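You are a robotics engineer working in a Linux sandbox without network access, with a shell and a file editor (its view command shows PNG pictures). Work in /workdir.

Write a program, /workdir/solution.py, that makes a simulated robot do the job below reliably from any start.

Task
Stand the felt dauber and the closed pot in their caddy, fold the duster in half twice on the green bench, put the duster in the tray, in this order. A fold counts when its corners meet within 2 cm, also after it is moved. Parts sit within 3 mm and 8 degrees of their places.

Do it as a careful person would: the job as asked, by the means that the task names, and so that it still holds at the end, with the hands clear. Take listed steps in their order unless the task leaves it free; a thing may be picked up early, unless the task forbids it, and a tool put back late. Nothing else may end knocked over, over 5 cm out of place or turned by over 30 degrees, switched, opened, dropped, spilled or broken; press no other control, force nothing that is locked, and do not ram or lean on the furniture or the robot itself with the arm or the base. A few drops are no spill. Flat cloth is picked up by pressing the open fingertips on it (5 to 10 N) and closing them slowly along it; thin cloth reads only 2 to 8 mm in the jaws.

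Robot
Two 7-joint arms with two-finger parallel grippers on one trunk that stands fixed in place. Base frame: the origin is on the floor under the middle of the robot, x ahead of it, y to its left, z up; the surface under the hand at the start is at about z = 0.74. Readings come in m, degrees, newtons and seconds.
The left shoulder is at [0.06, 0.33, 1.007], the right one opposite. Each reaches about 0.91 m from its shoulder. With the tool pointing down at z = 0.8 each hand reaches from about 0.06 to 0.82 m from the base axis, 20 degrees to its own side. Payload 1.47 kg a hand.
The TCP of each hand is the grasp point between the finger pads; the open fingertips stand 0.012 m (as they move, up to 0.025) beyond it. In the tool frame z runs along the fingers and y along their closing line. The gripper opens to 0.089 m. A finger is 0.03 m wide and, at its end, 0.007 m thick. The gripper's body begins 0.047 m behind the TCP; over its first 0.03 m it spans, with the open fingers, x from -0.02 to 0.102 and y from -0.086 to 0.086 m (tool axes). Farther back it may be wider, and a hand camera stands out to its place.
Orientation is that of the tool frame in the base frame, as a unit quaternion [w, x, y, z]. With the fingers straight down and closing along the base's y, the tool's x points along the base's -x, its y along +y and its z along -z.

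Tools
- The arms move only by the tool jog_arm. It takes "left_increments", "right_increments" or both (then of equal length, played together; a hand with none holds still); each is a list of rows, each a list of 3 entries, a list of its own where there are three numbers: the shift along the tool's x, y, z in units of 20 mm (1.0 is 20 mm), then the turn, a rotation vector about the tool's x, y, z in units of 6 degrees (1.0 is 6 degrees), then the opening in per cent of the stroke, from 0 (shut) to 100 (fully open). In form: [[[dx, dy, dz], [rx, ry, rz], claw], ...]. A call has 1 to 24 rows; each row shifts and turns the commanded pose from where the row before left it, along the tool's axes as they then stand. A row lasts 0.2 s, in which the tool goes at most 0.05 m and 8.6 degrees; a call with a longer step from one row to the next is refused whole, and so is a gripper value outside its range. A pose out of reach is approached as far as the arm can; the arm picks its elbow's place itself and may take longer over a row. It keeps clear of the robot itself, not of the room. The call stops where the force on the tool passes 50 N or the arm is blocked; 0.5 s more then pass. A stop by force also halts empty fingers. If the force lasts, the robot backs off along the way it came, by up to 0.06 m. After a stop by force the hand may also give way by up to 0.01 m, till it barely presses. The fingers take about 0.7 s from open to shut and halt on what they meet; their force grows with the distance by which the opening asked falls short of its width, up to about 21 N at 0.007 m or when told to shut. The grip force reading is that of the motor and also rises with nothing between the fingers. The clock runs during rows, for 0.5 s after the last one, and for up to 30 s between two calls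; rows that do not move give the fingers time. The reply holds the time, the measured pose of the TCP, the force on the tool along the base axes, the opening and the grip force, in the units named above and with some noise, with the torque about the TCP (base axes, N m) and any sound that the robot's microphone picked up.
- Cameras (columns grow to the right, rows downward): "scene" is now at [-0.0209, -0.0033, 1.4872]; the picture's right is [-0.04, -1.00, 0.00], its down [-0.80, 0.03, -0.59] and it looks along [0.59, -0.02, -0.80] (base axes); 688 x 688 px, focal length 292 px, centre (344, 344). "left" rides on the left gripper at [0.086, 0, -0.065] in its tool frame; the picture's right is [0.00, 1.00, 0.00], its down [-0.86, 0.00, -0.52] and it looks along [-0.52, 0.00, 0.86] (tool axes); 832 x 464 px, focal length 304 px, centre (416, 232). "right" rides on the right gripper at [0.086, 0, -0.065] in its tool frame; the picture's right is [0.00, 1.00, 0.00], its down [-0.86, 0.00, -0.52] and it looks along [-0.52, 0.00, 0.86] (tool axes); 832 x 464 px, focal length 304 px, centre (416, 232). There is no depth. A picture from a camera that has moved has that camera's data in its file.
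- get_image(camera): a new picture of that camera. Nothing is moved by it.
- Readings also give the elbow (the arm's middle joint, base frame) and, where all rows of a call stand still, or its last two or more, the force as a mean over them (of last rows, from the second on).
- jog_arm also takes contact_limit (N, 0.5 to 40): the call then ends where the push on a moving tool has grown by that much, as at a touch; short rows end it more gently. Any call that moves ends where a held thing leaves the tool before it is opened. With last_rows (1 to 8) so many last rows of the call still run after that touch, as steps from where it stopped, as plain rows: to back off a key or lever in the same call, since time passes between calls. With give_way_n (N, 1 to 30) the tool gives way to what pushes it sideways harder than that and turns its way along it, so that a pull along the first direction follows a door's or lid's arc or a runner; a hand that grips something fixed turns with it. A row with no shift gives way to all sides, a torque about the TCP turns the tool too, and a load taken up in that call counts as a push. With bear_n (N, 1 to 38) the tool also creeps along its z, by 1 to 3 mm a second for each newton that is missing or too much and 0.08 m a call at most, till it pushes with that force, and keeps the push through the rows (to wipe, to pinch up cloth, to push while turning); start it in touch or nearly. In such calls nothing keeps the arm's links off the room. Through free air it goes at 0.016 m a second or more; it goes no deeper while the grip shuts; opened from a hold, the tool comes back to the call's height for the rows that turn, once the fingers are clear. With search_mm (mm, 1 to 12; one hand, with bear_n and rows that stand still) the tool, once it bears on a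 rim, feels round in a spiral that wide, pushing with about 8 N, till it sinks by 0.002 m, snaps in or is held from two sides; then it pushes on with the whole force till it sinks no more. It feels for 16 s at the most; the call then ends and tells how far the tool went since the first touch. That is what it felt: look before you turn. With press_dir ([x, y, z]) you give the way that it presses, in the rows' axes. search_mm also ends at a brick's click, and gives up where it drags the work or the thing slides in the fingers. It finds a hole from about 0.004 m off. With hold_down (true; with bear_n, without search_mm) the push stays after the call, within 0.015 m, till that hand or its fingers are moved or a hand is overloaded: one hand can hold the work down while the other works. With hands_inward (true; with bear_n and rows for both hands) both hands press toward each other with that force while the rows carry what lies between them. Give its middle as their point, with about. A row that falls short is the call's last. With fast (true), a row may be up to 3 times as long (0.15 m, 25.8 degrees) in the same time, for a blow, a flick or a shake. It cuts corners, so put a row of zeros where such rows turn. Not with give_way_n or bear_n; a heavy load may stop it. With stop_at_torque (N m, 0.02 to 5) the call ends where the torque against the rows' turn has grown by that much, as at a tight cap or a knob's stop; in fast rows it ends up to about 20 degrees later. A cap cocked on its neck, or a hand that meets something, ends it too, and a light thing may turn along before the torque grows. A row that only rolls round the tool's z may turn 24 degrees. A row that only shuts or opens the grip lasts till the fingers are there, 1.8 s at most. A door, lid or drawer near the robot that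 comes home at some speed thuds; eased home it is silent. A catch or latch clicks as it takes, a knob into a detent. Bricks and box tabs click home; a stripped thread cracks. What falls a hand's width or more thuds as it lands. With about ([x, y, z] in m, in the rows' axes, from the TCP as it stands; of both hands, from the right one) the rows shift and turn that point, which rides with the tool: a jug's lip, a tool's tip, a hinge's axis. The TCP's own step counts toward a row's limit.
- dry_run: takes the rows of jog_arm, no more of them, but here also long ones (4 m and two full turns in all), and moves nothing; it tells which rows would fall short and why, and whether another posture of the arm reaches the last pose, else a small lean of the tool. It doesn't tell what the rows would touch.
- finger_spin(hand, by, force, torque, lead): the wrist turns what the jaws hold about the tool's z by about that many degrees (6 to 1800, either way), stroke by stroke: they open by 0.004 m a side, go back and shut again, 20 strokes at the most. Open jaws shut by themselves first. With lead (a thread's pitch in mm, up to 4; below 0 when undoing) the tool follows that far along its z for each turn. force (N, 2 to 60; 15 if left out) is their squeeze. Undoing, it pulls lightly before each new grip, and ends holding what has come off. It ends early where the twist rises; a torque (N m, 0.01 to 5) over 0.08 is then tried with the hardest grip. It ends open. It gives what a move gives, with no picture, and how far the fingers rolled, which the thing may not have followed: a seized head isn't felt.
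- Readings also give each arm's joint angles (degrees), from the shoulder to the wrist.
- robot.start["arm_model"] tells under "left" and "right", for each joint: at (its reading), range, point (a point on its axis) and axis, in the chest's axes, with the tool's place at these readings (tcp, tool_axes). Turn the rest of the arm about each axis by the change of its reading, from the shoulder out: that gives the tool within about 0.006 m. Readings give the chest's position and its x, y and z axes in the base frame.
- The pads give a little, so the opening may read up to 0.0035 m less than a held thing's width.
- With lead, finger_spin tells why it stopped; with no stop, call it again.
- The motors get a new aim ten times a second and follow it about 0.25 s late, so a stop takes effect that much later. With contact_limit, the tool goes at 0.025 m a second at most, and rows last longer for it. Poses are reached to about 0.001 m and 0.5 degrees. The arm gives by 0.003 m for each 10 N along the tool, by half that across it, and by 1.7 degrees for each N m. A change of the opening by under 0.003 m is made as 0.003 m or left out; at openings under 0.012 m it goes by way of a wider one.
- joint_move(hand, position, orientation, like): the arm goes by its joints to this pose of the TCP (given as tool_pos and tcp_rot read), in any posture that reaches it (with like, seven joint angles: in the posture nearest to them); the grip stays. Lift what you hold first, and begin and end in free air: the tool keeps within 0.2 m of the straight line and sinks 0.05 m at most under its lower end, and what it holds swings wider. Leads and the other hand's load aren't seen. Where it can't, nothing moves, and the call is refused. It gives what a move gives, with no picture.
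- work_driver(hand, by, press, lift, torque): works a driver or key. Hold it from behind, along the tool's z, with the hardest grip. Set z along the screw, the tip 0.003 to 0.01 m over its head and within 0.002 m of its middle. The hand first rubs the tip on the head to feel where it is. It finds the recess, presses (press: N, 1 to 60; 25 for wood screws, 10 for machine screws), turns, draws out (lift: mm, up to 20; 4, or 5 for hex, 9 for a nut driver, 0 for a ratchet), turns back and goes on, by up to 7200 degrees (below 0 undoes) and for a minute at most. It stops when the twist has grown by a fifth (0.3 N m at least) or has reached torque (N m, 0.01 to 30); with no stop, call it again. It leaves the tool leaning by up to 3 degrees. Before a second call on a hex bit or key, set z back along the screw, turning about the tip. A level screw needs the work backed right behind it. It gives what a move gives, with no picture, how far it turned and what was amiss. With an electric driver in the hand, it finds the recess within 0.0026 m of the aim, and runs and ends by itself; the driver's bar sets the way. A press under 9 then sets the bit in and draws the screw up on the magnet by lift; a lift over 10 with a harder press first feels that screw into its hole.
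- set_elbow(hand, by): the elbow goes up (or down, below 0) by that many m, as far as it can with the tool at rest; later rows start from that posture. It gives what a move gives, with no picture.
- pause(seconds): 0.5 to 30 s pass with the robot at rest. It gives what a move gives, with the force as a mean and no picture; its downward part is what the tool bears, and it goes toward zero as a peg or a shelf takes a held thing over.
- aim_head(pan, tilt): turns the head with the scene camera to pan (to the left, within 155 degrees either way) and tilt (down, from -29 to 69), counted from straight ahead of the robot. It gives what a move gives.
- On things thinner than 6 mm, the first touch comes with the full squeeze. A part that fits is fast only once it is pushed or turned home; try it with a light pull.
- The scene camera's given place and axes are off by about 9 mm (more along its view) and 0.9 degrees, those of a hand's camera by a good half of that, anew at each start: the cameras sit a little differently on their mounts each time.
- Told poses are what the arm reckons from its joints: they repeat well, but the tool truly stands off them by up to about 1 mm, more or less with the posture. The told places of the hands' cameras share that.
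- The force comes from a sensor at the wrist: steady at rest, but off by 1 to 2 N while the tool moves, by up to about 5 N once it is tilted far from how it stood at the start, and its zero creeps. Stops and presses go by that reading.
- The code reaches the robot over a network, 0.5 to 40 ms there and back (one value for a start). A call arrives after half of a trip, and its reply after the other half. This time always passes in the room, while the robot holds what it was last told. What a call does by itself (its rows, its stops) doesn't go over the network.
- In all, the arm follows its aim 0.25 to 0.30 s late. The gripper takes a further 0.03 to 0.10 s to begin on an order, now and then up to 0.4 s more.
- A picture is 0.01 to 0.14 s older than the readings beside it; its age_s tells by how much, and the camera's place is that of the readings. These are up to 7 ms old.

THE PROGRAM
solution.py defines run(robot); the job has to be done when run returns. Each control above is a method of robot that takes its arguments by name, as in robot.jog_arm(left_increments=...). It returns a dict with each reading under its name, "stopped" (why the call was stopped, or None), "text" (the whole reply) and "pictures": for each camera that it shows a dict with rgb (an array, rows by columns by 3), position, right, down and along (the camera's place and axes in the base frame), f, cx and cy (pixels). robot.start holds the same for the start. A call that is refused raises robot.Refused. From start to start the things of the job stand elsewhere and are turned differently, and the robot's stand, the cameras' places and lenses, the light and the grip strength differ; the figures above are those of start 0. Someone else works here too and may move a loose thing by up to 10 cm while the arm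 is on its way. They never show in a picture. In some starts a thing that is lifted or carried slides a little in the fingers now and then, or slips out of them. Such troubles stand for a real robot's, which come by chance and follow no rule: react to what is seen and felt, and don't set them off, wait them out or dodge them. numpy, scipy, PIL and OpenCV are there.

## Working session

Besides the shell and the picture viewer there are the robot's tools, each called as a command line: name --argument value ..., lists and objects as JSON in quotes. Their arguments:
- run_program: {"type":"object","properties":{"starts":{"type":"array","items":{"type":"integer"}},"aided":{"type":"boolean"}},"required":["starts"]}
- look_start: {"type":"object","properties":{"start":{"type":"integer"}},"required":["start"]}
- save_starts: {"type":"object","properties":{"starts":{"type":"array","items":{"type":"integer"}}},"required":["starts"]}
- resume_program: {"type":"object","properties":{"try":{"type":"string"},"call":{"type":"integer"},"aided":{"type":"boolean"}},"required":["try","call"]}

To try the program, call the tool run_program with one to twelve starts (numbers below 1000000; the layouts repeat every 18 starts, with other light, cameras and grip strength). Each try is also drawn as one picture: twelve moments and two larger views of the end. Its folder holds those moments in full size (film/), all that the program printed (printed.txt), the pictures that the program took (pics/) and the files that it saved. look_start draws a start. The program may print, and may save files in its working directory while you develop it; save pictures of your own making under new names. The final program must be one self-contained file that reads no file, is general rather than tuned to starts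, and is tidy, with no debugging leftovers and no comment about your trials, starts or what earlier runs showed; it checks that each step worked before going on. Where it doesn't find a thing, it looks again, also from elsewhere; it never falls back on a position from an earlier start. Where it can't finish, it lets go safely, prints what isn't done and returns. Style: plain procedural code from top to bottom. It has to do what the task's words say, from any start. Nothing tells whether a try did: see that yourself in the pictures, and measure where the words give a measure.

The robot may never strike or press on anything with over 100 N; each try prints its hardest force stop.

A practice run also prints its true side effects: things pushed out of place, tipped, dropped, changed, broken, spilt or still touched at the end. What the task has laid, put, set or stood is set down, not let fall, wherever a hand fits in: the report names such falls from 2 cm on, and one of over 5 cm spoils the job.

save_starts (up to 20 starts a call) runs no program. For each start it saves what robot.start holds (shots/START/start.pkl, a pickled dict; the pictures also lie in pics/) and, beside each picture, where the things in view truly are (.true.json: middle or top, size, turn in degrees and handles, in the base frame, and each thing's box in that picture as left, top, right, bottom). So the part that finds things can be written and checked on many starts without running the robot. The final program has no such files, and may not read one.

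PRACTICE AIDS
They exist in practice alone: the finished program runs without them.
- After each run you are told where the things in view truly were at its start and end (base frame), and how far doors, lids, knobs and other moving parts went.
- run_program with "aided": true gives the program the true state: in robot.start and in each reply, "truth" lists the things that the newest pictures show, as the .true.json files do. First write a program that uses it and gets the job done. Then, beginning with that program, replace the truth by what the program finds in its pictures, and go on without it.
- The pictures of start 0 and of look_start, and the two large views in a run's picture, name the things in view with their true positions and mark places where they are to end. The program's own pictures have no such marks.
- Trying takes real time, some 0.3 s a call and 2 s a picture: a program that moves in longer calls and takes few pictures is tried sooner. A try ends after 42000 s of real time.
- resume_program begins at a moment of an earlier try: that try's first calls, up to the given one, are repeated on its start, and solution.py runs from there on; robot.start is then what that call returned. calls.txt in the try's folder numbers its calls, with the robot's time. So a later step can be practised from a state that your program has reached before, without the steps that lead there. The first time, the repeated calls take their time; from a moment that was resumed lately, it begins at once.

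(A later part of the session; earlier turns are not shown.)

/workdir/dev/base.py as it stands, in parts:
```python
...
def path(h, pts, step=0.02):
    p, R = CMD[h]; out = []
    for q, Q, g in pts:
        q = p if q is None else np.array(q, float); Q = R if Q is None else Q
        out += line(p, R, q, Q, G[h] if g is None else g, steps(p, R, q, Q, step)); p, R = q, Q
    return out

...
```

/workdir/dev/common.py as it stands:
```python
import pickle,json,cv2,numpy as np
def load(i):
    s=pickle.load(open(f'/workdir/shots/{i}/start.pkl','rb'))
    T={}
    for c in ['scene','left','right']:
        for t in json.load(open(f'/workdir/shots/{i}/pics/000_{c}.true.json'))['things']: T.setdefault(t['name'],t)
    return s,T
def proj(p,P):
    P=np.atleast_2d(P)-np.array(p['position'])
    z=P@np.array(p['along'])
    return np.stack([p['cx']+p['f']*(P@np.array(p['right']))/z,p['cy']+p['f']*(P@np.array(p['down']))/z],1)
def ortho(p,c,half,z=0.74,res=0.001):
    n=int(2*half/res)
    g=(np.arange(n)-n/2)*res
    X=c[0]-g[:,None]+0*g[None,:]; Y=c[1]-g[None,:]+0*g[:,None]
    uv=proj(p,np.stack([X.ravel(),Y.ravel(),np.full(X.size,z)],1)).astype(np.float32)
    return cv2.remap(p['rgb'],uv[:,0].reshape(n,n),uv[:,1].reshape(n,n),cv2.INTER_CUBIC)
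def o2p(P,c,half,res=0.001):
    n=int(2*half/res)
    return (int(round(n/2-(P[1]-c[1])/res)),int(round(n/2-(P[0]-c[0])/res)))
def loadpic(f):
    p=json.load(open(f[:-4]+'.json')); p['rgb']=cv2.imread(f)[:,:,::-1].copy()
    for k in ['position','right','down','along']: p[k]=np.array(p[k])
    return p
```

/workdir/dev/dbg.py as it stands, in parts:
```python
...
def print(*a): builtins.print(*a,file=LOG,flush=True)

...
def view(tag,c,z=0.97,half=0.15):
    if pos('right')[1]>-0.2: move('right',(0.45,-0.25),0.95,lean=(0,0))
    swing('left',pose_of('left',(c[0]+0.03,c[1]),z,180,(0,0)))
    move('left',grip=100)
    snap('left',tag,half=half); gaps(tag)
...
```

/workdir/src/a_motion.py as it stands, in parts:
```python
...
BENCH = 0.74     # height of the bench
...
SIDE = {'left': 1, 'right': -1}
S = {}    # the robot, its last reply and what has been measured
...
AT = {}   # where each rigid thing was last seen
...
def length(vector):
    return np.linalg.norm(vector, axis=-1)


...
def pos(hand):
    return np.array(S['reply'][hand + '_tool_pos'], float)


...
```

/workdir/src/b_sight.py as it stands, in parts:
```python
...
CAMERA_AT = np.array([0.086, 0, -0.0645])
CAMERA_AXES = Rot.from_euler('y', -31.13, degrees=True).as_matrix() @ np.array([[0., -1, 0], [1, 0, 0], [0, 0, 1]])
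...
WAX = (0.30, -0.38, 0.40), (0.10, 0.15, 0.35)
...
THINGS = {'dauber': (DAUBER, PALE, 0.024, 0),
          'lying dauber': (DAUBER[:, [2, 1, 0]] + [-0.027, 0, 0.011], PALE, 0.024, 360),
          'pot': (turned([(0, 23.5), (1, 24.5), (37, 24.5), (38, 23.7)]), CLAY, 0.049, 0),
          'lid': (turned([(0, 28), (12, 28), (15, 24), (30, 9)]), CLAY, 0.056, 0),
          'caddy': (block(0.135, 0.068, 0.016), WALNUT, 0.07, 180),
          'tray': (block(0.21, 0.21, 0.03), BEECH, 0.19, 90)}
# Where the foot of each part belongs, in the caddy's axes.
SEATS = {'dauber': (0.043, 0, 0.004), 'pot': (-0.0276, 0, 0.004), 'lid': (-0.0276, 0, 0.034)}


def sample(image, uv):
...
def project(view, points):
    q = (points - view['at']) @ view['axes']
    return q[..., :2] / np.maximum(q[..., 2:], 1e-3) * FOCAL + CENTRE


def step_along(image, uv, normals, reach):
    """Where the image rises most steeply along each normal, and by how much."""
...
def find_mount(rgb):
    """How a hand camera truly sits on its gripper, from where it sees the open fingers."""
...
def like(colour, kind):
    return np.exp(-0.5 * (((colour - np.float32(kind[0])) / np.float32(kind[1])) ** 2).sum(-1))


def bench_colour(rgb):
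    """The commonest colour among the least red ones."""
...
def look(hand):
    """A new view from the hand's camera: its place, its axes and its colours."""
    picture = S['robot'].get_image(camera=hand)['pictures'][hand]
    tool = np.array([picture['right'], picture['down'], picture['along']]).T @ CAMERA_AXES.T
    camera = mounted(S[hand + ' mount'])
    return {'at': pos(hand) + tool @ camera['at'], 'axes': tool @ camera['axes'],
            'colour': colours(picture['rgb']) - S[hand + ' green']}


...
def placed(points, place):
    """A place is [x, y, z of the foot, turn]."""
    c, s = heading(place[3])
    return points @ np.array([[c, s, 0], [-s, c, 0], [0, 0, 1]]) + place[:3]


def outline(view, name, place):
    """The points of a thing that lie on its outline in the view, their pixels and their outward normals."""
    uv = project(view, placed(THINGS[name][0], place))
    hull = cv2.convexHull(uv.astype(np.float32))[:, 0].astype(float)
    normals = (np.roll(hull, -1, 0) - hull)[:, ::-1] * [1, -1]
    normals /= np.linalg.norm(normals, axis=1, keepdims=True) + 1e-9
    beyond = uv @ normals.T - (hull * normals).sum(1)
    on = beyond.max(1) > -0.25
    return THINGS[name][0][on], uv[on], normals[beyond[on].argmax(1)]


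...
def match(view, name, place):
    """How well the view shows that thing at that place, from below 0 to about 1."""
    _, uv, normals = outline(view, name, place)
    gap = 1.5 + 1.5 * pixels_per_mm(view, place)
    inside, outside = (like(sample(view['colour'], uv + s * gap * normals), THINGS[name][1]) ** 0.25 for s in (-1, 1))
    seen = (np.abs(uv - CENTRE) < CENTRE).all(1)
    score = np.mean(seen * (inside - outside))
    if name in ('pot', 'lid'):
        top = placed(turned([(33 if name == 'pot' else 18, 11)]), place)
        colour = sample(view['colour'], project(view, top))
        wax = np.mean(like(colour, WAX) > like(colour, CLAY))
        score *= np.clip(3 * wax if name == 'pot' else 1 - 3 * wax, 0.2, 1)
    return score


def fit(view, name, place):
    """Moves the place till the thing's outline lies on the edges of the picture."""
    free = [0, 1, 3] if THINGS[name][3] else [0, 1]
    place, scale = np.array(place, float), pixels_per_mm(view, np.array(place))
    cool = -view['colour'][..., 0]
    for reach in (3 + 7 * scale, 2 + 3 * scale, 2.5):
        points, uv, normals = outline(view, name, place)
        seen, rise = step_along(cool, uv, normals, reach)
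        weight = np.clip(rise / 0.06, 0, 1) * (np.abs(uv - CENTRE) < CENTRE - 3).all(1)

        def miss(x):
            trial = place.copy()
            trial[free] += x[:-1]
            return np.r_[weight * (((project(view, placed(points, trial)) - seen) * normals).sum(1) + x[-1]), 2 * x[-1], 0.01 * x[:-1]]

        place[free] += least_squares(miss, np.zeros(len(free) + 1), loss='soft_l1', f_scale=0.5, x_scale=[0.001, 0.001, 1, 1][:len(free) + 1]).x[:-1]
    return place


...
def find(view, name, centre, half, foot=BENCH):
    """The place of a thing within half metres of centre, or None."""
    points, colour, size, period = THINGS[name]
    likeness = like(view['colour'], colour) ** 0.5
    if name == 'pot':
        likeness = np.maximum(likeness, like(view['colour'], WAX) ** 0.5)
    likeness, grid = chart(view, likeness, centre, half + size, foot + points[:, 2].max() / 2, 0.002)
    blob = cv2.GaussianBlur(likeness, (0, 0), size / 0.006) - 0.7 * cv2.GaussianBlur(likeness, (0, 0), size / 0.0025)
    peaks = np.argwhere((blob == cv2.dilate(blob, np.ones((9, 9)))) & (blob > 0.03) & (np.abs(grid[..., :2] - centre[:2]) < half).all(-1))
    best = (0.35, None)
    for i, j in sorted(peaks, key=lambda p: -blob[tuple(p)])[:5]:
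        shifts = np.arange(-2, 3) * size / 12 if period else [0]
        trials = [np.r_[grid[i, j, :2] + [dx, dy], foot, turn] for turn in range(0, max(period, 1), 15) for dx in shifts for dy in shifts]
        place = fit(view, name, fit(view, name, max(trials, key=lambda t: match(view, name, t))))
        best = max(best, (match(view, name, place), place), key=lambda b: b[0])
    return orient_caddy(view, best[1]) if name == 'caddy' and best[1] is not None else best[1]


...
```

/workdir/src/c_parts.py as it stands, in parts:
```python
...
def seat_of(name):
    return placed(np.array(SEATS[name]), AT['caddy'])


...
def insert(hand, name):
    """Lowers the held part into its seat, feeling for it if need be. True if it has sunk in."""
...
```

run_program --starts '[18,19,25,26,27,29]' --aided true

```text
start 18: the program ran to its end; ended at 604 s after 453 calls; force stops 0; side effects: none; picture: runs/032_start18/film.png
truly, at the start (base frame, m): caddy middle [0.496, -0.263, 0.748], turned -86.0 degrees; turned pot middle [0.501, -0.103, 0.759], turned -87.0 degrees; turned lid middle [0.41, -0.083, 0.756], turned -51.0 degrees; felt dauber middle [0.403, -0.231, 0.767], turned -127.0 degrees; duster middle [0.547, 0.089, 0.759], its own corners [[0.579, 0.126, 0.743], [0.646, 0.093, 0.761], [0.447, 0.03, 0.741], [0.511, 0.157, 0.744]], 25% lying open; green bench top [0.69, -0.37, 0.74], turned 180.0 degrees; tray top [0.69, -0.236, 0.745], turned -115.0 degrees; maple pillar middle [0.462, -0.423, 0.822], turned -90.0 degrees; maple pillar middle [0.462, -0.471, 0.822], turned -90.0 degrees; red candle middle [0.408, -0.423, 0.78], turned -90.0 degrees; red candle middle [0.408, -0.471, 0.78], turned -90.0 degrees; maple pillar middle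 [0.462, -0.519, 0.822], turned -90.0 degrees; red candle middle [0.408, -0.519, 0.78], turned -90.0 degrees; red tape gun middle [0.554, 0.4, 0.769], turned 0.0 degrees; pillar rack middle [0.435, -0.495, 0.752], turned -90.0 degrees; maple pillar middle [0.462, -0.567, 0.822], turned -90.0 degrees
truly, at the end (base frame, m): caddy middle [0.506, -0.264, 0.748], turned -88.0 degrees; turned pot middle [0.505, -0.237, 0.763], turned -85.0 degrees; turned lid middle [0.505, -0.237, 0.79], turned -54.0 degrees; felt dauber middle [0.507, -0.307, 0.771], turned -125.0 degrees; duster middle [0.547, 0.089, 0.759], its own corners [[0.579, 0.126, 0.743], [0.646, 0.093, 0.761], [0.447, 0.03, 0.741], [0.511, 0.157, 0.744]], 25% lying open; green bench top [0.69, -0.37, 0.74], turned 180.0 degrees; tray top [0.69, -0.236, 0.745], turned -115.0 degrees; maple pillar middle [0.462, -0.471, 0.822], turned -90.0 degrees; maple pillar middle [0.462, -0.423, 0.822], turned -90.0 degrees; maple pillar middle [0.462, -0.519, 0.822], turned -90.0 degrees; maple pillar middle [0.462, -0.567, 0.822], turned -90.0 degrees; red candle middle [0.408, -0.471, 0.78], turned -90.0 degrees; red candle middle [0.408, -0.423, 0.78], turned -90.0 degrees; red candle middle [0.408, -0.519, 0.78], turned -90.0 degrees; red candle middle [0.408, -0.567, 0.78], turned -90.0 degrees; pillar rack middle [0.435, -0.495, 0.752], turned -90.0 degrees
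truly, parts that move: postal carton right bottom flap turns from 90 (shut) to 0 (open) degrees: -0 at the start, -0 to -0 on the way, -0 at the end; postal carton back bottom flap turns from 90 (shut) to 0 (open) degrees: 0 at the start, 0 to 0 on the way, 0 at the end; postal carton right wall turns from 90 (shut) to 0 (open) degrees: 2 at the start, 2 to 2 on the way, 2 at the end; postal carton back wall turns from 90 (shut) to 0 (open) degrees: 178 at the start, 178 to 178 on the way, 178 at the end; postal carton back top flap turns from 90 (shut) to 0 (open) degrees: 0 at the start, 0 to 0 on the way, 0 at the end; postal carton front bottom flap turns from 90 (shut) to 0 (open) degrees: 0 at the start, 0 to 0 on the way, 0 at the end; postal carton left bottom flap turns from 90 (shut) to 0 (open) degrees: 0 at the start, 0 to 0 on the way, 0 at the end; postal carton left wall turns from 90 (shut) to 0 (open) degrees: 2 at the start, 2 to 2 on the way, 2 at the end
Not done: pot
Not done: lid

start 19: the program ran to its end; ended at 554 s after 438 calls; force stops 0; side effects: none; picture: runs/032_start19/film.png
truly, at the start (base frame, m): caddy middle [0.397, -0.249, 0.748], turned -96.0 degrees; turned pot middle [0.304, -0.088, 0.759], turned -106.0 degrees; turned lid middle [0.295, -0.236, 0.756], turned -151.0 degrees; felt dauber middle [0.398, -0.358, 0.767], turned 32.0 degrees; duster middle [0.403, 0.031, 0.756], its own corners [[0.436, 0.053, 0.741], [0.491, -0.007, 0.764], [0.294, -0.011, 0.741], [0.383, 0.107, 0.741]], 26% lying open; green bench top [0.59, -0.37, 0.74], turned 180.0 degrees; tray top [0.581, -0.246, 0.745], turned -82.0 degrees; maple pillar middle [0.362, -0.423, 0.822], turned -90.0 degrees; maple pillar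 middle [0.362, -0.471, 0.822], turned -90.0 degrees; maple pillar middle [0.362, -0.519, 0.822], turned -90.0 degrees; maple pillar middle [0.362, -0.567, 0.822], turned -90.0 degrees; vane wheel middle [0.528, -0.48, 0.763], turned -90.0 degrees; red candle middle [0.308, -0.423, 0.78], turned -90.0 degrees; pillar rack middle [0.335, -0.495, 0.752], turned -90.0 degrees; tray middle [0.581, -0.246, 0.755], turned -82.0 degrees; pyramid base middle [0.495, -0.69, 0.755], turned -90.0 degrees
truly, at the end (base frame, m): caddy middle [0.397, -0.244, 0.748], turned -99.0 degrees; turned pot middle [0.402, -0.216, 0.763], turned -105.0 degrees; turned lid middle [0.402, -0.216, 0.79], turned -146.0 degrees; felt dauber middle [0.39, -0.288, 0.771], turned 29.0 degrees; duster middle [0.403, 0.031, 0.756], its own corners [[0.436, 0.053, 0.741], [0.491, -0.007, 0.764], [0.294, -0.011, 0.741], [0.383, 0.107, 0.741]], 26% lying open; green bench top [0.59, -0.37, 0.74], turned 180.0 degrees; tray top [0.581, -0.246, 0.745], turned -82.0 degrees; maple pillar middle [0.362, -0.471, 0.822], turned -90.0 degrees; maple pillar middle [0.362, -0.423, 0.822], turned -90.0 degrees; maple pillar middle [0.362, -0.519, 0.822], turned -90.0 degrees; maple pillar middle [0.362, -0.567, 0.822], turned -90.0 degrees; red tape gun middle [0.454, 0.4, 0.769], turned 0.0 degrees; red candle middle [0.308, -0.471, 0.78], turned -90.0 degrees; red candle middle [0.308, -0.423, 0.78], turned -90.0 degrees; red candle middle [0.308, -0.519, 0.78], turned -90.0 degrees; pillar rack middle [0.335, -0.495, 0.752], turned -90.0 degrees
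truly, parts that move: postal carton right wall turns from 90 (shut) to 0 (open) degrees: 2 at the start, 2 to 2 on the way, 2 at the end; postal carton back wall turns from 90 (shut) to 0 (open) degrees: 178 at the start, 178 to 178 on the way, 178 at the end; postal carton back bottom flap turns from 90 (shut) to 0 (open) degrees: 0 at the start, 0 to 0 on the way, 0 at the end; postal carton back top flap turns from 90 (shut) to 0 (open) degrees: 0 at the start, 0 to 0 on the way, 0 at the end; postal carton front bottom flap turns from 90 (shut) to 0 (open) degrees: 0 at the start, 0 to 0 on the way, 0 at the end; postal carton left wall turns from 90 (shut) to 0 (open) degrees: 2 at the start, 2 to 2 on the way, 2 at the end; postal carton left bottom flap turns from 90 (shut) to 0 (open) degrees: 0 at the start, 0 to 0 on the way, 0 at the end; postal carton left top flap turns from 90 (shut) to 0 (open) degrees: 0 at the start, 0 to 0 on the way, 0 at the end
Not done: pot
Not done: lid

start 25: the program ran to its end; ended at 175 s after 135 calls; force stops 0; side effects: none; picture: runs/032_start25/film.png
truly, at the start (base frame, m): caddy middle [0.339, -0.058, 0.748], turned 94.0 degrees; turned pot middle [0.253, -0.005, 0.759], turned 162.0 degrees; turned lid middle [0.343, -0.228, 0.756], turned 124.0 degrees; felt dauber middle [0.246, -0.236, 0.767], turned 8.0 degrees; duster middle [0.428, 0.191, 0.76], its own corners [[0.462, 0.236, 0.741], [0.516, 0.152, 0.756], [0.332, 0.146, 0.741], [0.406, 0.27, 0.742]], 26% lying open; green bench top [0.54, -0.27, 0.74], turned 180.0 degrees; tray top [0.563, -0.161, 0.745], turned -93.0 degrees; vane wheel middle [0.478, -0.38, 0.763], turned -90.0 degrees; tray middle [0.563, -0.161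, 0.755], turned -93.0 degrees; maple pillar middle [0.312, -0.323, 0.822], turned -90.0 degrees; maple pillar middle [0.312, -0.371, 0.822], turned -90.0 degrees; maple pillar middle [0.312, -0.419, 0.822], turned -90.0 degrees; maple pillar middle [0.312, -0.467, 0.822], turned -90.0 degrees; red candle middle [0.258, -0.323, 0.78], turned -90.0 degrees; red candle middle [0.258, -0.371, 0.78], turned -90.0 degrees; pillar rack middle [0.285, -0.395, 0.752], turned -90.0 degrees
truly, at the end (base frame, m): caddy middle [0.34, -0.058, 0.748], turned 94.0 degrees; turned pot middle [0.342, -0.086, 0.763], turned 161.0 degrees; turned lid middle [0.342, -0.086, 0.79], turned 124.0 degrees; felt dauber middle [0.336, -0.015, 0.771], turned 11.0 degrees; duster middle [0.428, 0.191, 0.76], its own corners [[0.462, 0.236, 0.741], [0.516, 0.152, 0.756], [0.332, 0.146, 0.741], [0.406, 0.27, 0.742]], 26% lying open; green bench top [0.54, -0.27, 0.74], turned 180.0 degrees; tray top [0.563, -0.161, 0.745], turned -93.0 degrees; maple pillar middle [0.312, -0.467, 0.822], turned -90.0 degrees; maple pillar middle [0.312, -0.419, 0.822], turned -90.0 degrees; maple pillar middle [0.312, -0.371, 0.822], turned -90.0 degrees; red tape gun middle [0.404, 0.5, 0.769], turned 0.0 degrees; maple pillar middle [0.312, -0.323, 0.822], turned -90.0 degrees; vane wheel middle [0.478, -0.38, 0.763], turned -90.0 degrees; red candle middle [0.258, -0.467, 0.78], turned -90.0 degrees; red candle middle [0.258, -0.419, 0.78], turned -90.0 degrees; pyramid base middle [0.445, -0.59, 0.755], turned -90.0 degrees
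truly, parts that move: postal carton right wall turns from 90 (shut) to 0 (open) degrees: 2 at the start, 2 to 2 on the way, 2 at the end; postal carton back wall turns from 90 (shut) to 0 (open) degrees: 178 at the start, 178 to 178 on the way, 178 at the end; postal carton back top flap turns from 90 (shut) to 0 (open) degrees: 0 at the start, 0 to 0 on the way, 0 at the end; postal carton right bottom flap turns from 90 (shut) to 0 (open) degrees: -0 at the start, -0 to -0 on the way, -0 at the end; postal carton back bottom flap turns from 90 (shut) to 0 (open) degrees: 0 at the start, 0 to 0 on the way, 0 at the end
Not done: dauber

start 26: the program ran to its end; ended at 583 s after 452 calls; force stops 0; side effects: none; picture: runs/032_start26/film.png
truly, at the start (base frame, m): caddy middle [0.556, -0.334, 0.748], turned -90.0 degrees; turned pot middle [0.569, -0.099, 0.759], turned 23.0 degrees; turned lid middle [0.452, -0.361, 0.756], turned -164.0 degrees; felt dauber middle [0.513, -0.217, 0.767], turned -41.0 degrees; duster middle [0.57, 0.064, 0.757], its own corners [[0.614, 0.089, 0.741], [0.664, 0.023, 0.756], [0.46, 0.037, 0.741], [0.566, 0.152, 0.741]], 29% lying open; green bench top [0.74, -0.42, 0.74], turned -180.0 degrees; tray top [0.739, -0.305, 0.745], turned -83.0 degrees; maple pillar middle [0.512, -0.473, 0.822], turned -90.0 degrees; maple pillar middle [0.512, -0.521, 0.822], turned -90.0 degrees; red candle middle [0.458, -0.473, 0.78], turned -90.0 degrees; red candle middle [0.458, -0.521, 0.78], turned -90.0 degrees; maple pillar middle [0.512, -0.569, 0.822], turned -90.0 degrees; red candle middle [0.458, -0.569, 0.78], turned -90.0 degrees; maple pillar middle [0.512, -0.617, 0.822], turned -90.0 degrees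; pillar rack middle [0.485, -0.545, 0.752], turned -90.0 degrees; red candle middle [0.458, -0.617, 0.78], turned -90.0 degrees
truly, at the end (base frame, m): caddy middle [0.557, -0.334, 0.748], turned -98.0 degrees; turned pot middle [0.562, -0.307, 0.763], turned 26.0 degrees; turned lid middle [0.563, -0.307, 0.79], turned -167.0 degrees; felt dauber middle [0.552, -0.377, 0.771], turned -48.0 degrees; duster middle [0.57, 0.064, 0.757], its own corners [[0.614, 0.089, 0.741], [0.664, 0.023, 0.756], [0.46, 0.037, 0.741], [0.566, 0.152, 0.741]], 29% lying open; green bench top [0.74, -0.42, 0.74], turned -180.0 degrees; tray top [0.739, -0.305, 0.745], turned -83.0 degrees; maple pillar middle [0.512, -0.473, 0.822], turned -90.0 degrees; maple pillar middle [0.512, -0.521, 0.822], turned -90.0 degrees; maple pillar middle [0.512, -0.569, 0.822], turned -90.0 degrees; red candle middle [0.458, -0.473, 0.78], turned -90.0 degrees; red candle middle [0.458, -0.521, 0.78], turned -90.0 degrees; maple pillar middle [0.512, -0.617, 0.822], turned -90.0 degrees; red candle middle [0.458, -0.569, 0.78], turned -90.0 degrees; red candle middle [0.458, -0.617, 0.78], turned -90.0 degrees; pillar rack middle [0.485, -0.545, 0.752], turned -90.0 degrees
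truly, parts that move: postal carton back bottom flap turns from 90 (shut) to 0 (open) degrees: 0 at the start, 0 to 0 on the way, 0 at the end; postal carton right bottom flap turns from 90 (shut) to 0 (open) degrees: -0 at the start, -0 to -0 on the way, -0 at the end; postal carton back wall turns from 90 (shut) to 0 (open) degrees: 178 at the start, 178 to 178 on the way, 178 at the end; postal carton right wall turns from 90 (shut) to 0 (open) degrees: 2 at the start, 2 to 2 on the way, 2 at the end; postal carton front bottom flap turns from 90 (shut) to 0 (open) degrees: 0 at the start, 0 to 0 on the way, 0 at the end; postal carton back top flap turns from 90 (shut) to 0 (open) degrees: 0 at the start, 0 to 0 on the way, 0 at the end; postal carton left bottom flap turns from 90 (shut) to 0 (open) degrees: 0 at the start, 0 to 0 on the way, 0 at the end; postal carton left wall turns from 90 (shut) to 0 (open) degrees: 2 at the start, 2 to 2 on the way, 2 at the end
Not done: pot
Not done: lid

start 27: the program ran to its end; ended at 558 s after 478 calls; force stops 0; side effects: none; picture: runs/032_start27/film.png
truly, at the start (base frame, m): caddy middle [0.55, -0.15, 0.748], turned -90.0 degrees; turned pot middle [0.454, -0.072, 0.759], turned 52.0 degrees; turned lid middle [0.629, 0.04, 0.756], turned -150.0 degrees; felt dauber middle [0.463, -0.211, 0.767], turned 125.0 degrees; duster middle [0.57, 0.16, 0.759], its own corners [[0.598, 0.207, 0.743], [0.664, 0.144, 0.766], [0.479, 0.098, 0.741], [0.52, 0.248, 0.743]], 28% lying open; green bench top [0.74, -0.27, 0.74], turned 180.0 degrees; tray top [0.726, -0.149, 0.745], turned -101.0 degrees; maple pillar middle [0.512, -0.323, 0.822], turned -90.0 degrees; red candle middle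 [0.458, -0.323, 0.78], turned -90.0 degrees; maple pillar middle [0.512, -0.371, 0.822], turned -90.0 degrees; red candle middle [0.458, -0.371, 0.78], turned -90.0 degrees; maple pillar middle [0.512, -0.419, 0.822], turned -90.0 degrees; red candle middle [0.458, -0.419, 0.78], turned -90.0 degrees; pillar rack middle [0.485, -0.395, 0.752], turned -90.0 degrees; maple pillar middle [0.512, -0.467, 0.822], turned -90.0 degrees; red candle middle [0.458, -0.467, 0.78], turned -90.0 degrees
truly, at the end (base frame, m): caddy middle [0.548, -0.144, 0.748], turned -88.0 degrees; turned pot middle [0.548, -0.116, 0.763], turned 52.0 degrees; turned lid middle [0.548, -0.116, 0.79], turned -147.0 degrees; felt dauber middle [0.549, -0.187, 0.771], turned 126.0 degrees; duster middle [0.57, 0.16, 0.759], its own corners [[0.598, 0.207, 0.743], [0.664, 0.144, 0.766], [0.479, 0.098, 0.741], [0.52, 0.248, 0.743]], 28% lying open; green bench top [0.74, -0.27, 0.74], turned 180.0 degrees; tray top [0.726, -0.149, 0.745], turned -101.0 degrees; maple pillar middle [0.512, -0.467, 0.822], turned -90.0 degrees; maple pillar middle [0.512, -0.419, 0.822], turned -90.0 degrees; maple pillar middle [0.512, -0.371, 0.822], turned -90.0 degrees; red candle middle [0.458, -0.467, 0.78], turned -90.0 degrees; red candle middle [0.458, -0.419, 0.78], turned -90.0 degrees; turned tree middle [0.458, -0.546, 0.783], turned -90.0 degrees; maple pillar middle [0.512, -0.323, 0.822], turned -90.0 degrees; red candle middle [0.458, -0.371, 0.78], turned -90.0 degrees; turned tree middle [0.458, -0.593, 0.783], turned -90.0 degrees
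truly, parts that move: postal carton right bottom flap turns from 90 (shut) to 0 (open) degrees: -0 at the start, -0 to -0 on the way, -0 at the end; postal carton back bottom flap turns from 90 (shut) to 0 (open) degrees: 0 at the start, 0 to 0 on the way, 0 at the end; postal carton back wall turns from 90 (shut) to 0 (open) degrees: 178 at the start, 178 to 178 on the way, 178 at the end; postal carton right top flap turns from 90 (shut) to 0 (open) degrees: -0 at the start, -0 to -0 on the way, -0 at the end
Not done: pot
Not done: lid

start 29: the program ran to its end; ended at 649 s after 496 calls; force stops 0; side effects: none; picture: runs/032_start29/film.png
truly, at the start (base frame, m): caddy middle [0.335, -0.141, 0.748], turned -95.0 degrees; turned pot middle [0.237, -0.301, 0.759], turned 61.0 degrees; turned lid middle [0.231, -0.189, 0.756], turned -128.0 degrees; felt dauber middle [0.345, -0.034, 0.767], turned 106.0 degrees; duster middle [0.373, 0.157, 0.758], its own corners [[0.406, 0.203, 0.741], [0.467, 0.12, 0.763], [0.27, 0.104, 0.741], [0.341, 0.233, 0.741]], 27% lying open; green bench top [0.54, -0.32, 0.74], turned 180.0 degrees; tray top [0.54, -0.164, 0.745], turned -68.0 degrees; maple pillar middle [0.312, -0.373, 0.822], turned -90.0 degrees; maple pillar middle [0.312, -0.421, 0.822], turned -90.0 degrees; maple pillar middle [0.312, -0.469, 0.822], turned -90.0 degrees; vane wheel middle [0.478, -0.43, 0.763], turned -90.0 degrees; maple pillar middle [0.312, -0.517, 0.822], turned -90.0 degrees; red candle middle [0.258, -0.373, 0.78], turned -90.0 degrees; red candle middle [0.258, -0.421, 0.78], turned -90.0 degrees; pillar rack middle [0.285, -0.445, 0.752], turned -90.0 degrees; tray middle [0.54, -0.164, 0.755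], turned -68.0 degrees
truly, at the end (base frame, m): caddy middle [0.332, -0.14, 0.748], turned -98.0 degrees; turned pot middle [0.337, -0.112, 0.763], turned 65.0 degrees; turned lid middle [0.337, -0.113, 0.79], turned -129.0 degrees; felt dauber middle [0.326, -0.183, 0.771], turned 102.0 degrees; duster middle [0.373, 0.157, 0.758], its own corners [[0.406, 0.203, 0.741], [0.467, 0.12, 0.763], [0.27, 0.104, 0.741], [0.341, 0.233, 0.741]], 27% lying open; green bench top [0.54, -0.32, 0.74], turned 180.0 degrees; tray top [0.54, -0.164, 0.745], turned -68.0 degrees; maple pillar middle [0.312, -0.469, 0.822], turned -90.0 degrees; maple pillar middle [0.312, -0.517, 0.822], turned -90.0 degrees; maple pillar middle [0.312, -0.421, 0.822], turned -90.0 degrees; maple pillar middle [0.312, -0.373, 0.822], turned -90.0 degrees; red tape gun middle [0.404, 0.45, 0.769], turned 0.0 degrees; vane wheel middle [0.478, -0.43, 0.763], turned -90.0 degrees; red candle middle [0.258, -0.469, 0.78], turned -90.0 degrees; red candle middle [0.258, -0.517, 0.78], turned -90.0 degrees; red candle middle [0.258, -0.421, 0.78], turned -90.0 degrees
truly, parts that move: postal carton right wall turns from 90 (shut) to 0 (open) degrees: 2 at the start, 2 to 2 on the way, 2 at the end; postal carton back wall turns from 90 (shut) to 0 (open) degrees: 178 at the start, 178 to 178 on the way, 178 at the end; postal carton back top flap turns from 90 (shut) to 0 (open) degrees: 0 at the start, 0 to 0 on the way, 0 at the end; postal carton right bottom flap turns from 90 (shut) to 0 (open) degrees: -0 at the start, -0 to -0 on the way, -0 at the end; postal carton back bottom flap turns from 90 (shut) to 0 (open) degrees: 0 at the start, 0 to 0 on the way, 0 at the end
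Not done: dauber
Not done: pot
Not done: lid
```

```bash
cd /workdir; head -48 runs/032_start18/log.txt | cut -c1-150; echo; grep -h -A12 'STOW dauber' runs/032_start25/log.txt | head -3; head -30 runs/032_start25/log.txt | cut -c1-150
```

```text
t8 bench (342 284) (350 270)
t12  find caddy (497 -265) 273 sc0.64 err(1 -2) 
t12  find dauber (402 -232) 0 sc0.53 err(-1 -1) 
t12  find lid (409 -83) 0 sc0.80 err(-1 -0) 
t12  find pot (500 -104) 0 sc0.86 err(-1 -1) 
t12  find tray (689 -236) 65 sc0.82 err(-1 0) 
t15  find caddy (496 -263) 274 sc0.74 err(0 -0) 
t15  find dauber None (403 -231) foot 740.0 tilt 0
t15 seated right dauber False (497 -273 900) w88.8 F [0.0, 0.0, -0.0] (403 -231) foot 740.0 tilt 0
t17  find dauber (402 -230) 0 sc0.60 err(-1 1) 
t22 pick right dauber True (403 -230 787) w19.3 F [0.0, -0.0, 0.0] (403 -231) foot 740.0 tilt 1
t25 carry right dauber True (499 -307 815) w19.3 F [-0.0, 0.0, -0.0] (499 -308) foot 768.0 tilt 1
t26   SEARCH head pan, tilt: [-3.0, 54.6]
t44 insert right dauber True (505 -307 788) w18.8 F [-2.0, 2.0, 7.0] (505 -308) foot 744.0 tilt 2
t49  find caddy (501 -266) 274 sc0.64 err(-0 -1) 
t49  find dauber (503 -307) 0 sc0.41 err(-1 1) 
t49 seated right dauber True (496 -272 898) w88.8 F [-0.0, 0.0, -0.0] (504 -308) foot 744.0 tilt 0
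t49 STOW dauber True
t50  find caddy (501 -265) 274 sc0.66 err(-0 -0) 
t50  find pot None (501 -103) foot 740.0 tilt 0
t50 seated right pot False (501 -275 898) w88.8 F [0.0, 0.0, -0.0] (501 -103) foot 740.0 tilt 0
t52  find pot (501 -104) 0 sc0.64 err(-0 -1) 
t58 pick right pot True (500 -105 778) w48.7 F [-0.0, 0.0, 0.0] (500 -102) foot 740.0 tilt 0
t60 carry right pot True (498 -240 807) w48.7 F [-0.0, 0.0, -1.0] (499 -237) foot 768.0 tilt 0
t63 insert right pot True (499 -239 782) w48.7 F [-3.0, -0.0, 12.0] (499 -236) foot 744.0 tilt 0
t69  find caddy None (501 -265) foot 740.0 tilt 0
t72  find caddy None (501 -265) foot 740.0 tilt 0
t74  find caddy None (501 -265) foot 740.0 tilt 0
t78  find caddy None (501 -265) foot 740.0 tilt 0
t82  find caddy None (501 -265) foot 740.0 tilt 0
t86  find caddy None (501 -265) foot 740.0 tilt 0
t90  find caddy None (501 -265) foot 740.0 tilt 0
t90 seated right pot False (642 4 1050) w88.8 F [-0.0, 0.0, -0.0] (499 -237) foot 744.0 tilt 0
t92  find pot None (499 -237) foot 744.0 tilt 0
t95  find pot (499 -242) 0 sc0.35 err(-0 -5) (499 -237) foot 744.0 tilt 0
t98  find caddy None (501 -265) foot 740.0 tilt 0
t101  find caddy None (501 -265) foot 740.0 tilt 0
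t103  find caddy None (501 -265) foot 740.0 tilt 0
t106  find caddy None (501 -265) foot 740.0 tilt 0
t110  find caddy None (501 -265) foot 740.0 tilt 0
t114  find caddy None (501 -265) foot 740.0 tilt 0
t118  find caddy None (501 -265) foot 740.0 tilt 0
t118 seated right pot False (642 4 1050) w88.8 F [-0.0, 0.0, -0.0] (499 -237) foot 744.0 tilt 0
t123  find pot (499 -240) 0 sc0.40 err(-0 -3) 
t128 pick right pot True (499 -240 781) w48.7 F [-0.0, 0.0, 0.0] (499 -237) foot 744.0 tilt 0
t128   STOP jog_arm stopped in row 4 (right hand): the held thing left the tool; the commanded pose is now the measured one
t129 carry right pot False (499 -238 809) w16.8 F [0.0, 0.0, -0.0] (499 -238) foot 744.0 tilt 0
t134  find caddy None (501 -266) foot 740.0 tilt 0

t119 STOW dauber False
t120  find caddy (339 -58) 94 sc0.60 err(-0 -0) 
t120  find pot None (253 -5) foot 740.0 tilt 0
t7 bench (192 382) (200 370)
t14  find caddy (339 -57) 94 sc0.59 err(0 1) 
t14  find dauber (245 -235) 0 sc0.46 err(-1 1) 
t14  find lid (342 -228) 0 sc0.80 err(-1 -0) 
t14  find pot (248 -6) 0 sc0.59 err(-5 -1) (253 -5) foot 740.0 tilt 0
t14  find tray (563 -161) -3 sc0.79 err(-0 0) 
t22  find caddy (341 -58) 94 sc0.63 err(2 -0) 
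t22  find dauber None (246 -236) foot 740.0 tilt 0
t22 seated left dauber False (339 -50 900) w88.8 F [0.0, 0.0, 0.0] (246 -236) foot 740.0 tilt 0
t27  find dauber (247 -236) 0 sc0.63 err(1 0) 
t32 pick left dauber True (247 -236 786) w19.2 F [0.0, 0.0, 0.0] (246 -236) foot 740.0 tilt 1
t36 carry left dauber True (338 -15 815) w19.2 F [0.0, -0.0, -0.0] (337 -15) foot 768.0 tilt 1
t39 insert left dauber True (338 -17 791) w19.2 F [-2.0, 2.0, 12.0] (337 -17) foot 744.0 tilt 3
t44  find caddy (341 -59) 94 sc0.65 err(2 -1) 
t44  find dauber None (336 -15) foot 744.0 tilt 0
t44 seated left dauber False (340 -49 896) w88.8 F [0.0, 0.0, 0.0] (336 -15) foot 744.0 tilt 0
t49  find dauber None (336 -15) foot 744.0 tilt 0
t59  find dauber None (336 -15) foot 744.0 tilt 0
t61  find dauber (430 -326) 0 sc0.43 err(94 -311) (336 -15) foot 744.0 tilt 0
t63  find caddy (339 -59) 94 sc0.64 err(0 -1) 
t63  find dauber None (336 -15) foot 744.0 tilt 0
t63 seated right dauber False (340 -51 900) w88.8 F [-0.0, -0.0, 0.0] (336 -15) foot 744.0 tilt 0
t68  find dauber None (336 -15) foot 744.0 tilt 0
t73  find dauber None (336 -15) foot 744.0 tilt 0
t75  find dauber (430 -325) 0 sc0.45 err(94 -310) (336 -15) foot 744.0 tilt 0
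t77  find caddy (339 -58) 94 sc0.63 err(0 -0) 
t77  find dauber None (336 -15) foot 744.0 tilt 0
t77 seated right dauber False (339 -51 900) w88.8 F [0.0, -0.0, 0.0] (336 -15) foot 744.0 tilt 0
t82  find dauber None (336 -15) foot 744.0 tilt 0
t87  find dauber None (336 -15) foot 744.0 tilt 0
```

```bash
cd /workdir; grep -h 'STOP\|SHORT\|NOSW\|REFUS' runs/032*/log.txt | cut -c1-170 | sed 's/^t[0-9]* *//' | sort | uniq -c | sort -rn | head; grep -h 'SEARCH' runs/032*/log.txt | cut -c1-200 | head -5; grep -h 'insert\|carry.*False\|pick.*False' runs/032*/log.txt | awk '{print $2,$4,$5}' | sort | uniq -c;  python3 - <<'E'
import cv2,numpy as np,glob
fs=[]
for s in (18,25,29):
    f=sorted(glob.glob('runs/032_start%d/pics/*.png'%s)); fs+=[f[7],f[-1]]
ims=[cv2.putText(cv2.imread(f),f[9:],(5,20),0,0.7,(0,0,255),2) for f in fs]
im=np.vstack([np.hstack(ims[k:k+2]) for k in range(0,len(ims),2)])
cv2.imwrite('dev/v.png',cv2.resize(im,None,fx=0.75,fy=0.75,interpolation=cv2.INTER_AREA))
E
```

```text
     10 STOP jog_arm stopped in row 3 (right hand): it sank and bears again, or is held from two sides; the commanded pose is now the measured one
      4 REFUSED joint_move it found no way there; nothing moved
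      2 STOP jog_arm stopped in row 4 (right hand): the held thing left the tool; the commanded pose is now the measured one
      2 SHORT ['arm can: row 1 (row 1: the arm would meet the other arm; short by 0.027 m and 0.0 degrees)'] {'left': [0.28, -0.13, 1.05, 258.55, -0.1, -0.23, 100.0]}
      1 STOP jog_arm stopped in row 6 (right hand): the held thing left the tool; the commanded pose is now the measured one
      1 STOP jog_arm stopped in row 3 (left hand): it sank and bears again, or is held from two sides; the commanded pose is now the measured one
      1 SHORT ['m can: row 19 (row 19: the arm would meet the other arm; short by 0.035 m and 1.0 degrees)'] {'left': [0.24, -0.3, 0.95, 255.0, 0.0, 0.0, 100.0]}
      1 SHORT ['m can: row 19 (row 19: the arm would meet the other arm; short by 0.027 m and 0.0 degrees)'] {'left': [0.34, -0.15, 0.9, 255.0, 0.0, 0.0, 100.0]}
      1 SHORT ['m can: row 19 (row 19: the arm would meet the other arm; short by 0.026 m and 0.0 degrees)'] {'left': [0.33, -0.15, 0.9, 255.0, 0.0, 0.0, 100.0]}
      1 SHORT ['arm can: row 5 (row 5: the arm would meet the other arm; short by 0.014 m and 0.0 degrees)'] {'left': [0.23, -0.19, 1.05, 255.0, 0.0, 0.0, 100.0]}
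t26   SEARCH head pan, tilt: [-3.0, 54.6]
t310   SEARCH head pan, tilt: [-3.0, 54.6]
t26   SEARCH stopped in row 3 (right hand): it sank and bears again, or is held from two sides; the commanded pose is now the measured one
t271   SEARCH head pan, tilt: [-0.1, 64.2]
t116   SEARCH head pan, tilt: [-10.3, 51.5]
      3 carry pot False
     10 insert dauber True
      6 insert lid True
     19 insert pot True
```

View /workdir/dev/v.png

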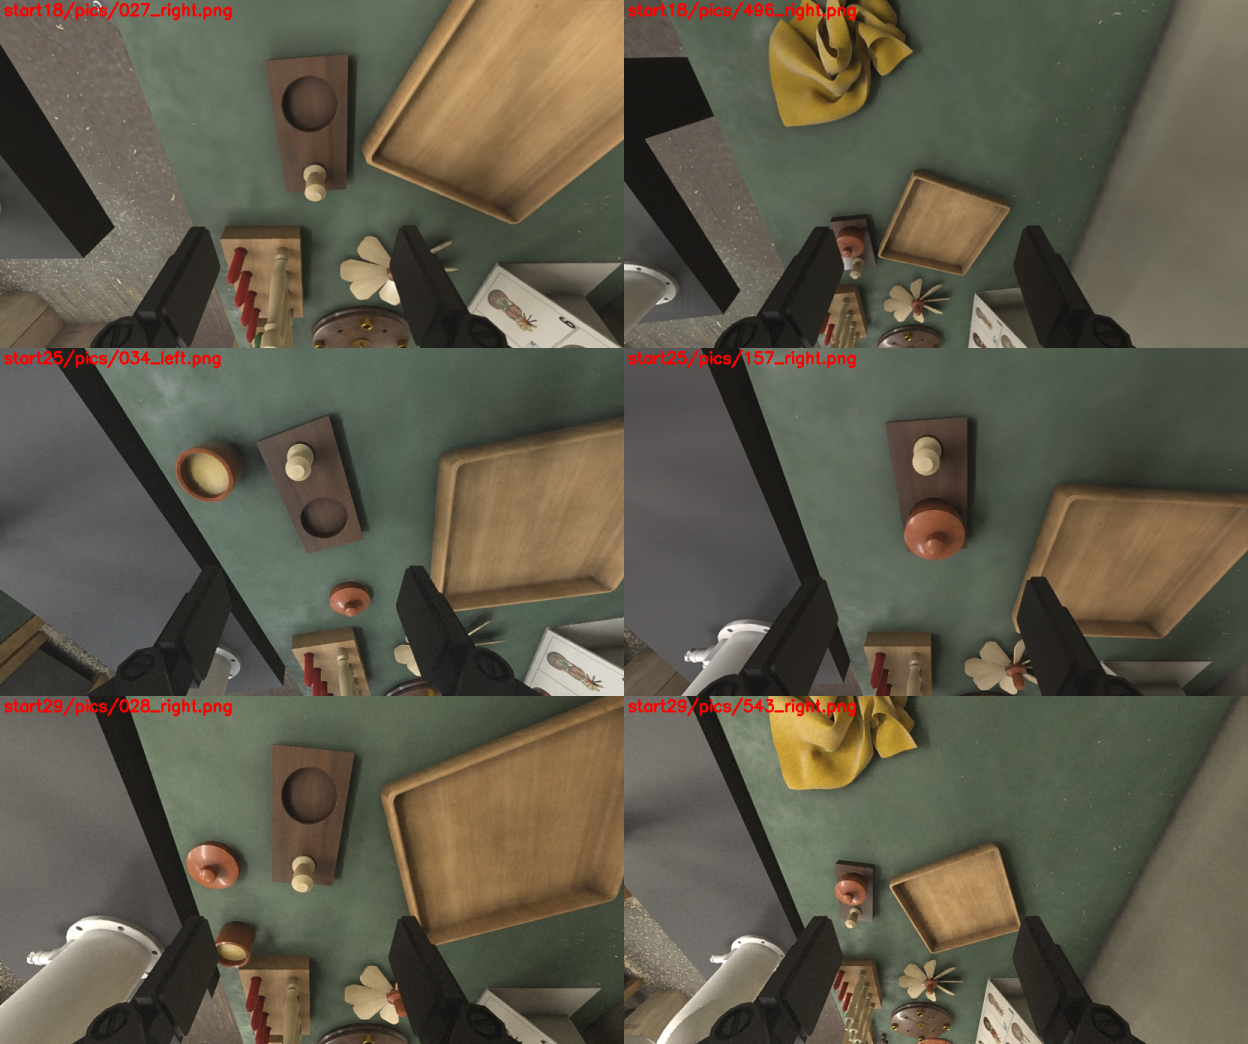

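```bash
cd /workdir/src; python3 - <<'E'
s=open('b_sight.py').read()
s=s.replace("""    return {'at': pos(hand) + tool @ camera['at'], 'axes'""","""    return {'at': picture['position'] + tool @ (camera['at'] - CAMERA_AT), 'axes'""")
s=s.replace('''    uv = project(view, placed(THINGS[name][0], place))
    hull''','''    points = THINGS[name][0].copy()
    if abs(place[2] - BENCH - SEATS['pot'][2]) < 0.001:
        points[:, 2] = np.maximum(points[:, 2], HOLE)
    uv = project(view, placed(points, place))
    hull''')
s=s.replace("return THINGS[name][0][on], uv[on]","return points[on], uv[on]")
s=s.replace("""(-0.0276, 0, 0.034)}
""","""(-0.0276, 0, 0.034)}
HOLE = 0.012  # depth of the caddy's holes
""")
s=s.replace("""    score = np.mean(seen * (inside - outside))
""","""    score = np.mean(seen * np.minimum(inside, 2 * (inside - outside)).clip(-0.5))
""")
s=s.replace("cool = -view['colour'][..., 0]","cool = view['colour'] @ np.float32([-1, 0, -0.5 if 'dauber' in name else 0])")
s=s.replace("""        likeness = np.maximum(likeness, like(view['colour'], WAX) ** 0.5)
""","""        likeness = np.maximum(likeness, like(view['colour'], WAX) ** 0.5)
""")
s=s.replace("""    for i, j in sorted(peaks, key=lambda p: -blob[tuple(p)])[:5]:
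        shifts = np.arange(-2, 3) * size / 12 if period else [0]
        trials = [np.r_[grid[i, j, :2] + [dx, dy], foot, turn] for""","""    for spot in [grid[i, j] for i, j in sorted(peaks, key=lambda p: -blob[tuple(p)])[:5]] + [centre]:
        shifts = np.arange(-3, 4) * size / 10 if period else [0]
        trials = [np.r_[spot[:2] + [dx, dy], foot, turn] for""")
open('b_sight.py','w').write(s)
E
cat > ../dev/o2.py <<'E'
import sys,glob,time,json; sys.path.insert(0,'/workdir/dev')
from common import *
for f in sorted(glob.glob('/workdir/src/[a-e]_*.py')): exec(open(f).read())
class R:
    def get_image(s,camera): return {'pictures':{camera:s.p}}
S['robot']=R()
def calib(d):
    for h in SIDE:
        rgb=loadpic(d+'/pics/000_%s.png'%h)['rgb']; S[h+' mount']=find_mount(rgb); S[h+' green']=bench_colour(rgb)
def vw(f):
    h=f[:-4].split('_')[-1]; S['robot'].p=loadpic(f); v=look(h); v['rgb']=S['robot'].p['rgb']; return v
def support(view,name,place):
    cool = view['colour'] @ np.float32([-1, 0, -0.5 if 'dauber' in name else 0])
    _,uv,n=outline(view,name,place); seen,rise=step_along(cool,uv,n,4)
    return np.mean((length(seen-uv)<1.2)&(rise>0.03))
E
cat > ../dev/t6.py <<'E'
from o2 import *
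for i in range(0,18,3):
    s,T=load(i)
    print([ (np.array([p['right'],p['down'],p['along']]).T@CAMERA_AXES.T).T.dot(np.array(p['position'])-s[h+'_tool_pos']).round(4) for h in SIDE for p in [s['pictures'][h]]])
END={18:(.504,-.264),19:(.397,-.244),25:(.34,-.058),26:(.557,-.334),27:(.548,-.144),29:(.332,-.14)}
for st,c in END.items():
    d='/workdir/runs/032_start%d'%st; calib(d); AT.clear(); last=None; k=0
    for f in sorted(glob.glob(d+'/pics/*t.png'))[2:]:
        p=json.load(open(f[:-4]+'.json'))
        if abs(p['position'][2]-0.963)>0.01: continue
        v=vw(f); t0=time.time(); cad=find(v,'caddy',np.array(c),0.04)
        if cad is None: print(st,f[-13:],'no caddy'); continue
        AT['caddy']=cad; out='%d %s caddy %.0f %.0f %.0f %.2f/%.2f'%(st,f[-13:-4],cad[0]*1000,cad[1]*1000,cad[3],match(v,'caddy',cad),support(v,'caddy',cad)); state=[]
        for n in ('dauber','pot','lid'):
            s=seat_of(n); q=find(v,n,s,0.02,s[2]); state.append(q is None)
            out+=' | %s '%n[0]+('-' if q is None else '%.1f %.1f %.2f/%.2f'%(*(1000*(q-np.r_[s,0])[:2]),match(v,n,q),support(v,n,q)))
        if state!=last: print(out,'%.1fs'%(time.time()-t0))
        last=state
E
cd ../dev; python3 t6.py
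```

```text
[array([ 0.0865,  0.0015, -0.0642]), array([ 0.0885, -0.0006, -0.0637])]
[array([ 0.0869, -0.0011, -0.0646]), array([ 0.0842, -0.0009, -0.0639])]
[array([ 0.0871, -0.0005, -0.0646]), array([ 0.0851, -0.0011, -0.064 ])]
[array([ 0.0855, -0.    , -0.0643]), array([ 0.0867,  0.0017, -0.064 ])]
[array([ 0.0862, -0.0011, -0.0643]), array([ 0.0849,  0.0006, -0.0641])]
[array([ 0.0867, -0.0009, -0.0647]), array([ 0.0845, -0.0007, -0.064 ])]
18 011_right caddy 493 -263 274 0.95/0.83 | d - | p - | l - 0.3s
18 027_right caddy 498 -265 274 0.86/0.72 | d -0.5 -0.0 0.92/0.84 | p - | l - 0.3s
18 046_right caddy 498 -265 274 0.85/0.73 | d -0.5 -0.3 0.90/0.83 | p -0.3 1.1 0.87/0.18 | l - 0.3s
18 268_right caddy 503 -264 271 0.83/0.74 | d -0.1 0.2 0.89/0.86 | p - | l -0.1 -0.2 0.74/0.40 0.3s
19 011_right caddy 397 -247 264 0.87/0.96 | d - | p - | l - 0.3s
19 027_right caddy 398 -249 265 0.82/0.79 | d -0.3 -0.2 0.87/0.89 | p - | l - 0.3s
19 061_right caddy 398 -250 264 0.83/0.83 | d -0.2 -0.3 0.88/0.86 | p 0.4 1.0 0.82/0.04 | l - 0.3s
19 254_right caddy 397 -242 261 0.77/0.85 | d -0.0 -0.7 0.84/0.86 | p - | l 0.8 1.3 0.69/0.50 0.3s
25 /015_left caddy 341 -59 94 0.83/0.85 | d - | p - | l - 0.3s
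25 /034_left caddy 341 -60 94 0.85/0.80 | d -1.6 0.7 0.89/1.00 | p - | l - 0.3s
25 140_right caddy 342 -58 94 0.73/0.74 | d -1.3 1.2 0.81/1.00 | p -0.2 1.6 0.70/0.52 | l - 0.3s
25 157_right caddy 342 -58 94 0.64/0.70 | d -1.4 1.1 0.78/1.00 | p - | l 0.1 1.6 0.85/0.65 0.3s
26 011_right caddy 558 -333 269 0.95/0.88 | d - | p - | l - 0.3s
26 027_right caddy 558 -334 270 0.87/0.73 | d -0.2 -0.1 0.93/0.89 | p - | l - 0.3s
26 048_right caddy 559 -335 270 0.85/0.73 | d -0.1 -0.1 0.93/0.90 | p 0.1 1.2 0.87/0.08 | l - 0.3s
26 262_right caddy 560 -333 261 0.75/0.76 | d 0.2 -0.4 0.91/0.95 | p - | l 0.8 0.4 0.70/0.28 0.3s
27 011_right caddy 551 -150 270 0.91/0.96 | d - | p - | l - 0.3s
27 028_right caddy 552 -150 270 0.87/0.79 | d -0.6 -0.4 0.88/0.74 | p - | l - 0.3s
27 046_right caddy 551 -150 270 0.83/0.84 | d -0.5 -0.6 0.83/0.78 | p 0.3 1.2 0.86/0.04 | l - 0.3s
27 287_right caddy 549 -144 272 0.82/0.83 | d -0.3 -0.8 0.88/0.78 | p - | l 0.5 0.0 0.74/0.24 0.3s
29 012_right caddy 334 -142 265 0.92/0.98 | d - | p - | l - 0.3s
29 028_right caddy 334 -141 265 0.85/0.84 | d -0.9 0.4 0.81/0.89 | p - | l - 0.3s
29 /123_left caddy 337 -140 264 0.72/0.87 | d -0.9 -0.2 0.70/0.89 | p 0.0 0.8 0.89/0.02 | l - 0.3s
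29 /347_left caddy 332 -139 262 0.76/0.84 | d -0.6 -0.5 0.78/0.89 | p - | l 0.8 0.1 0.75/0.54 0.3s
```

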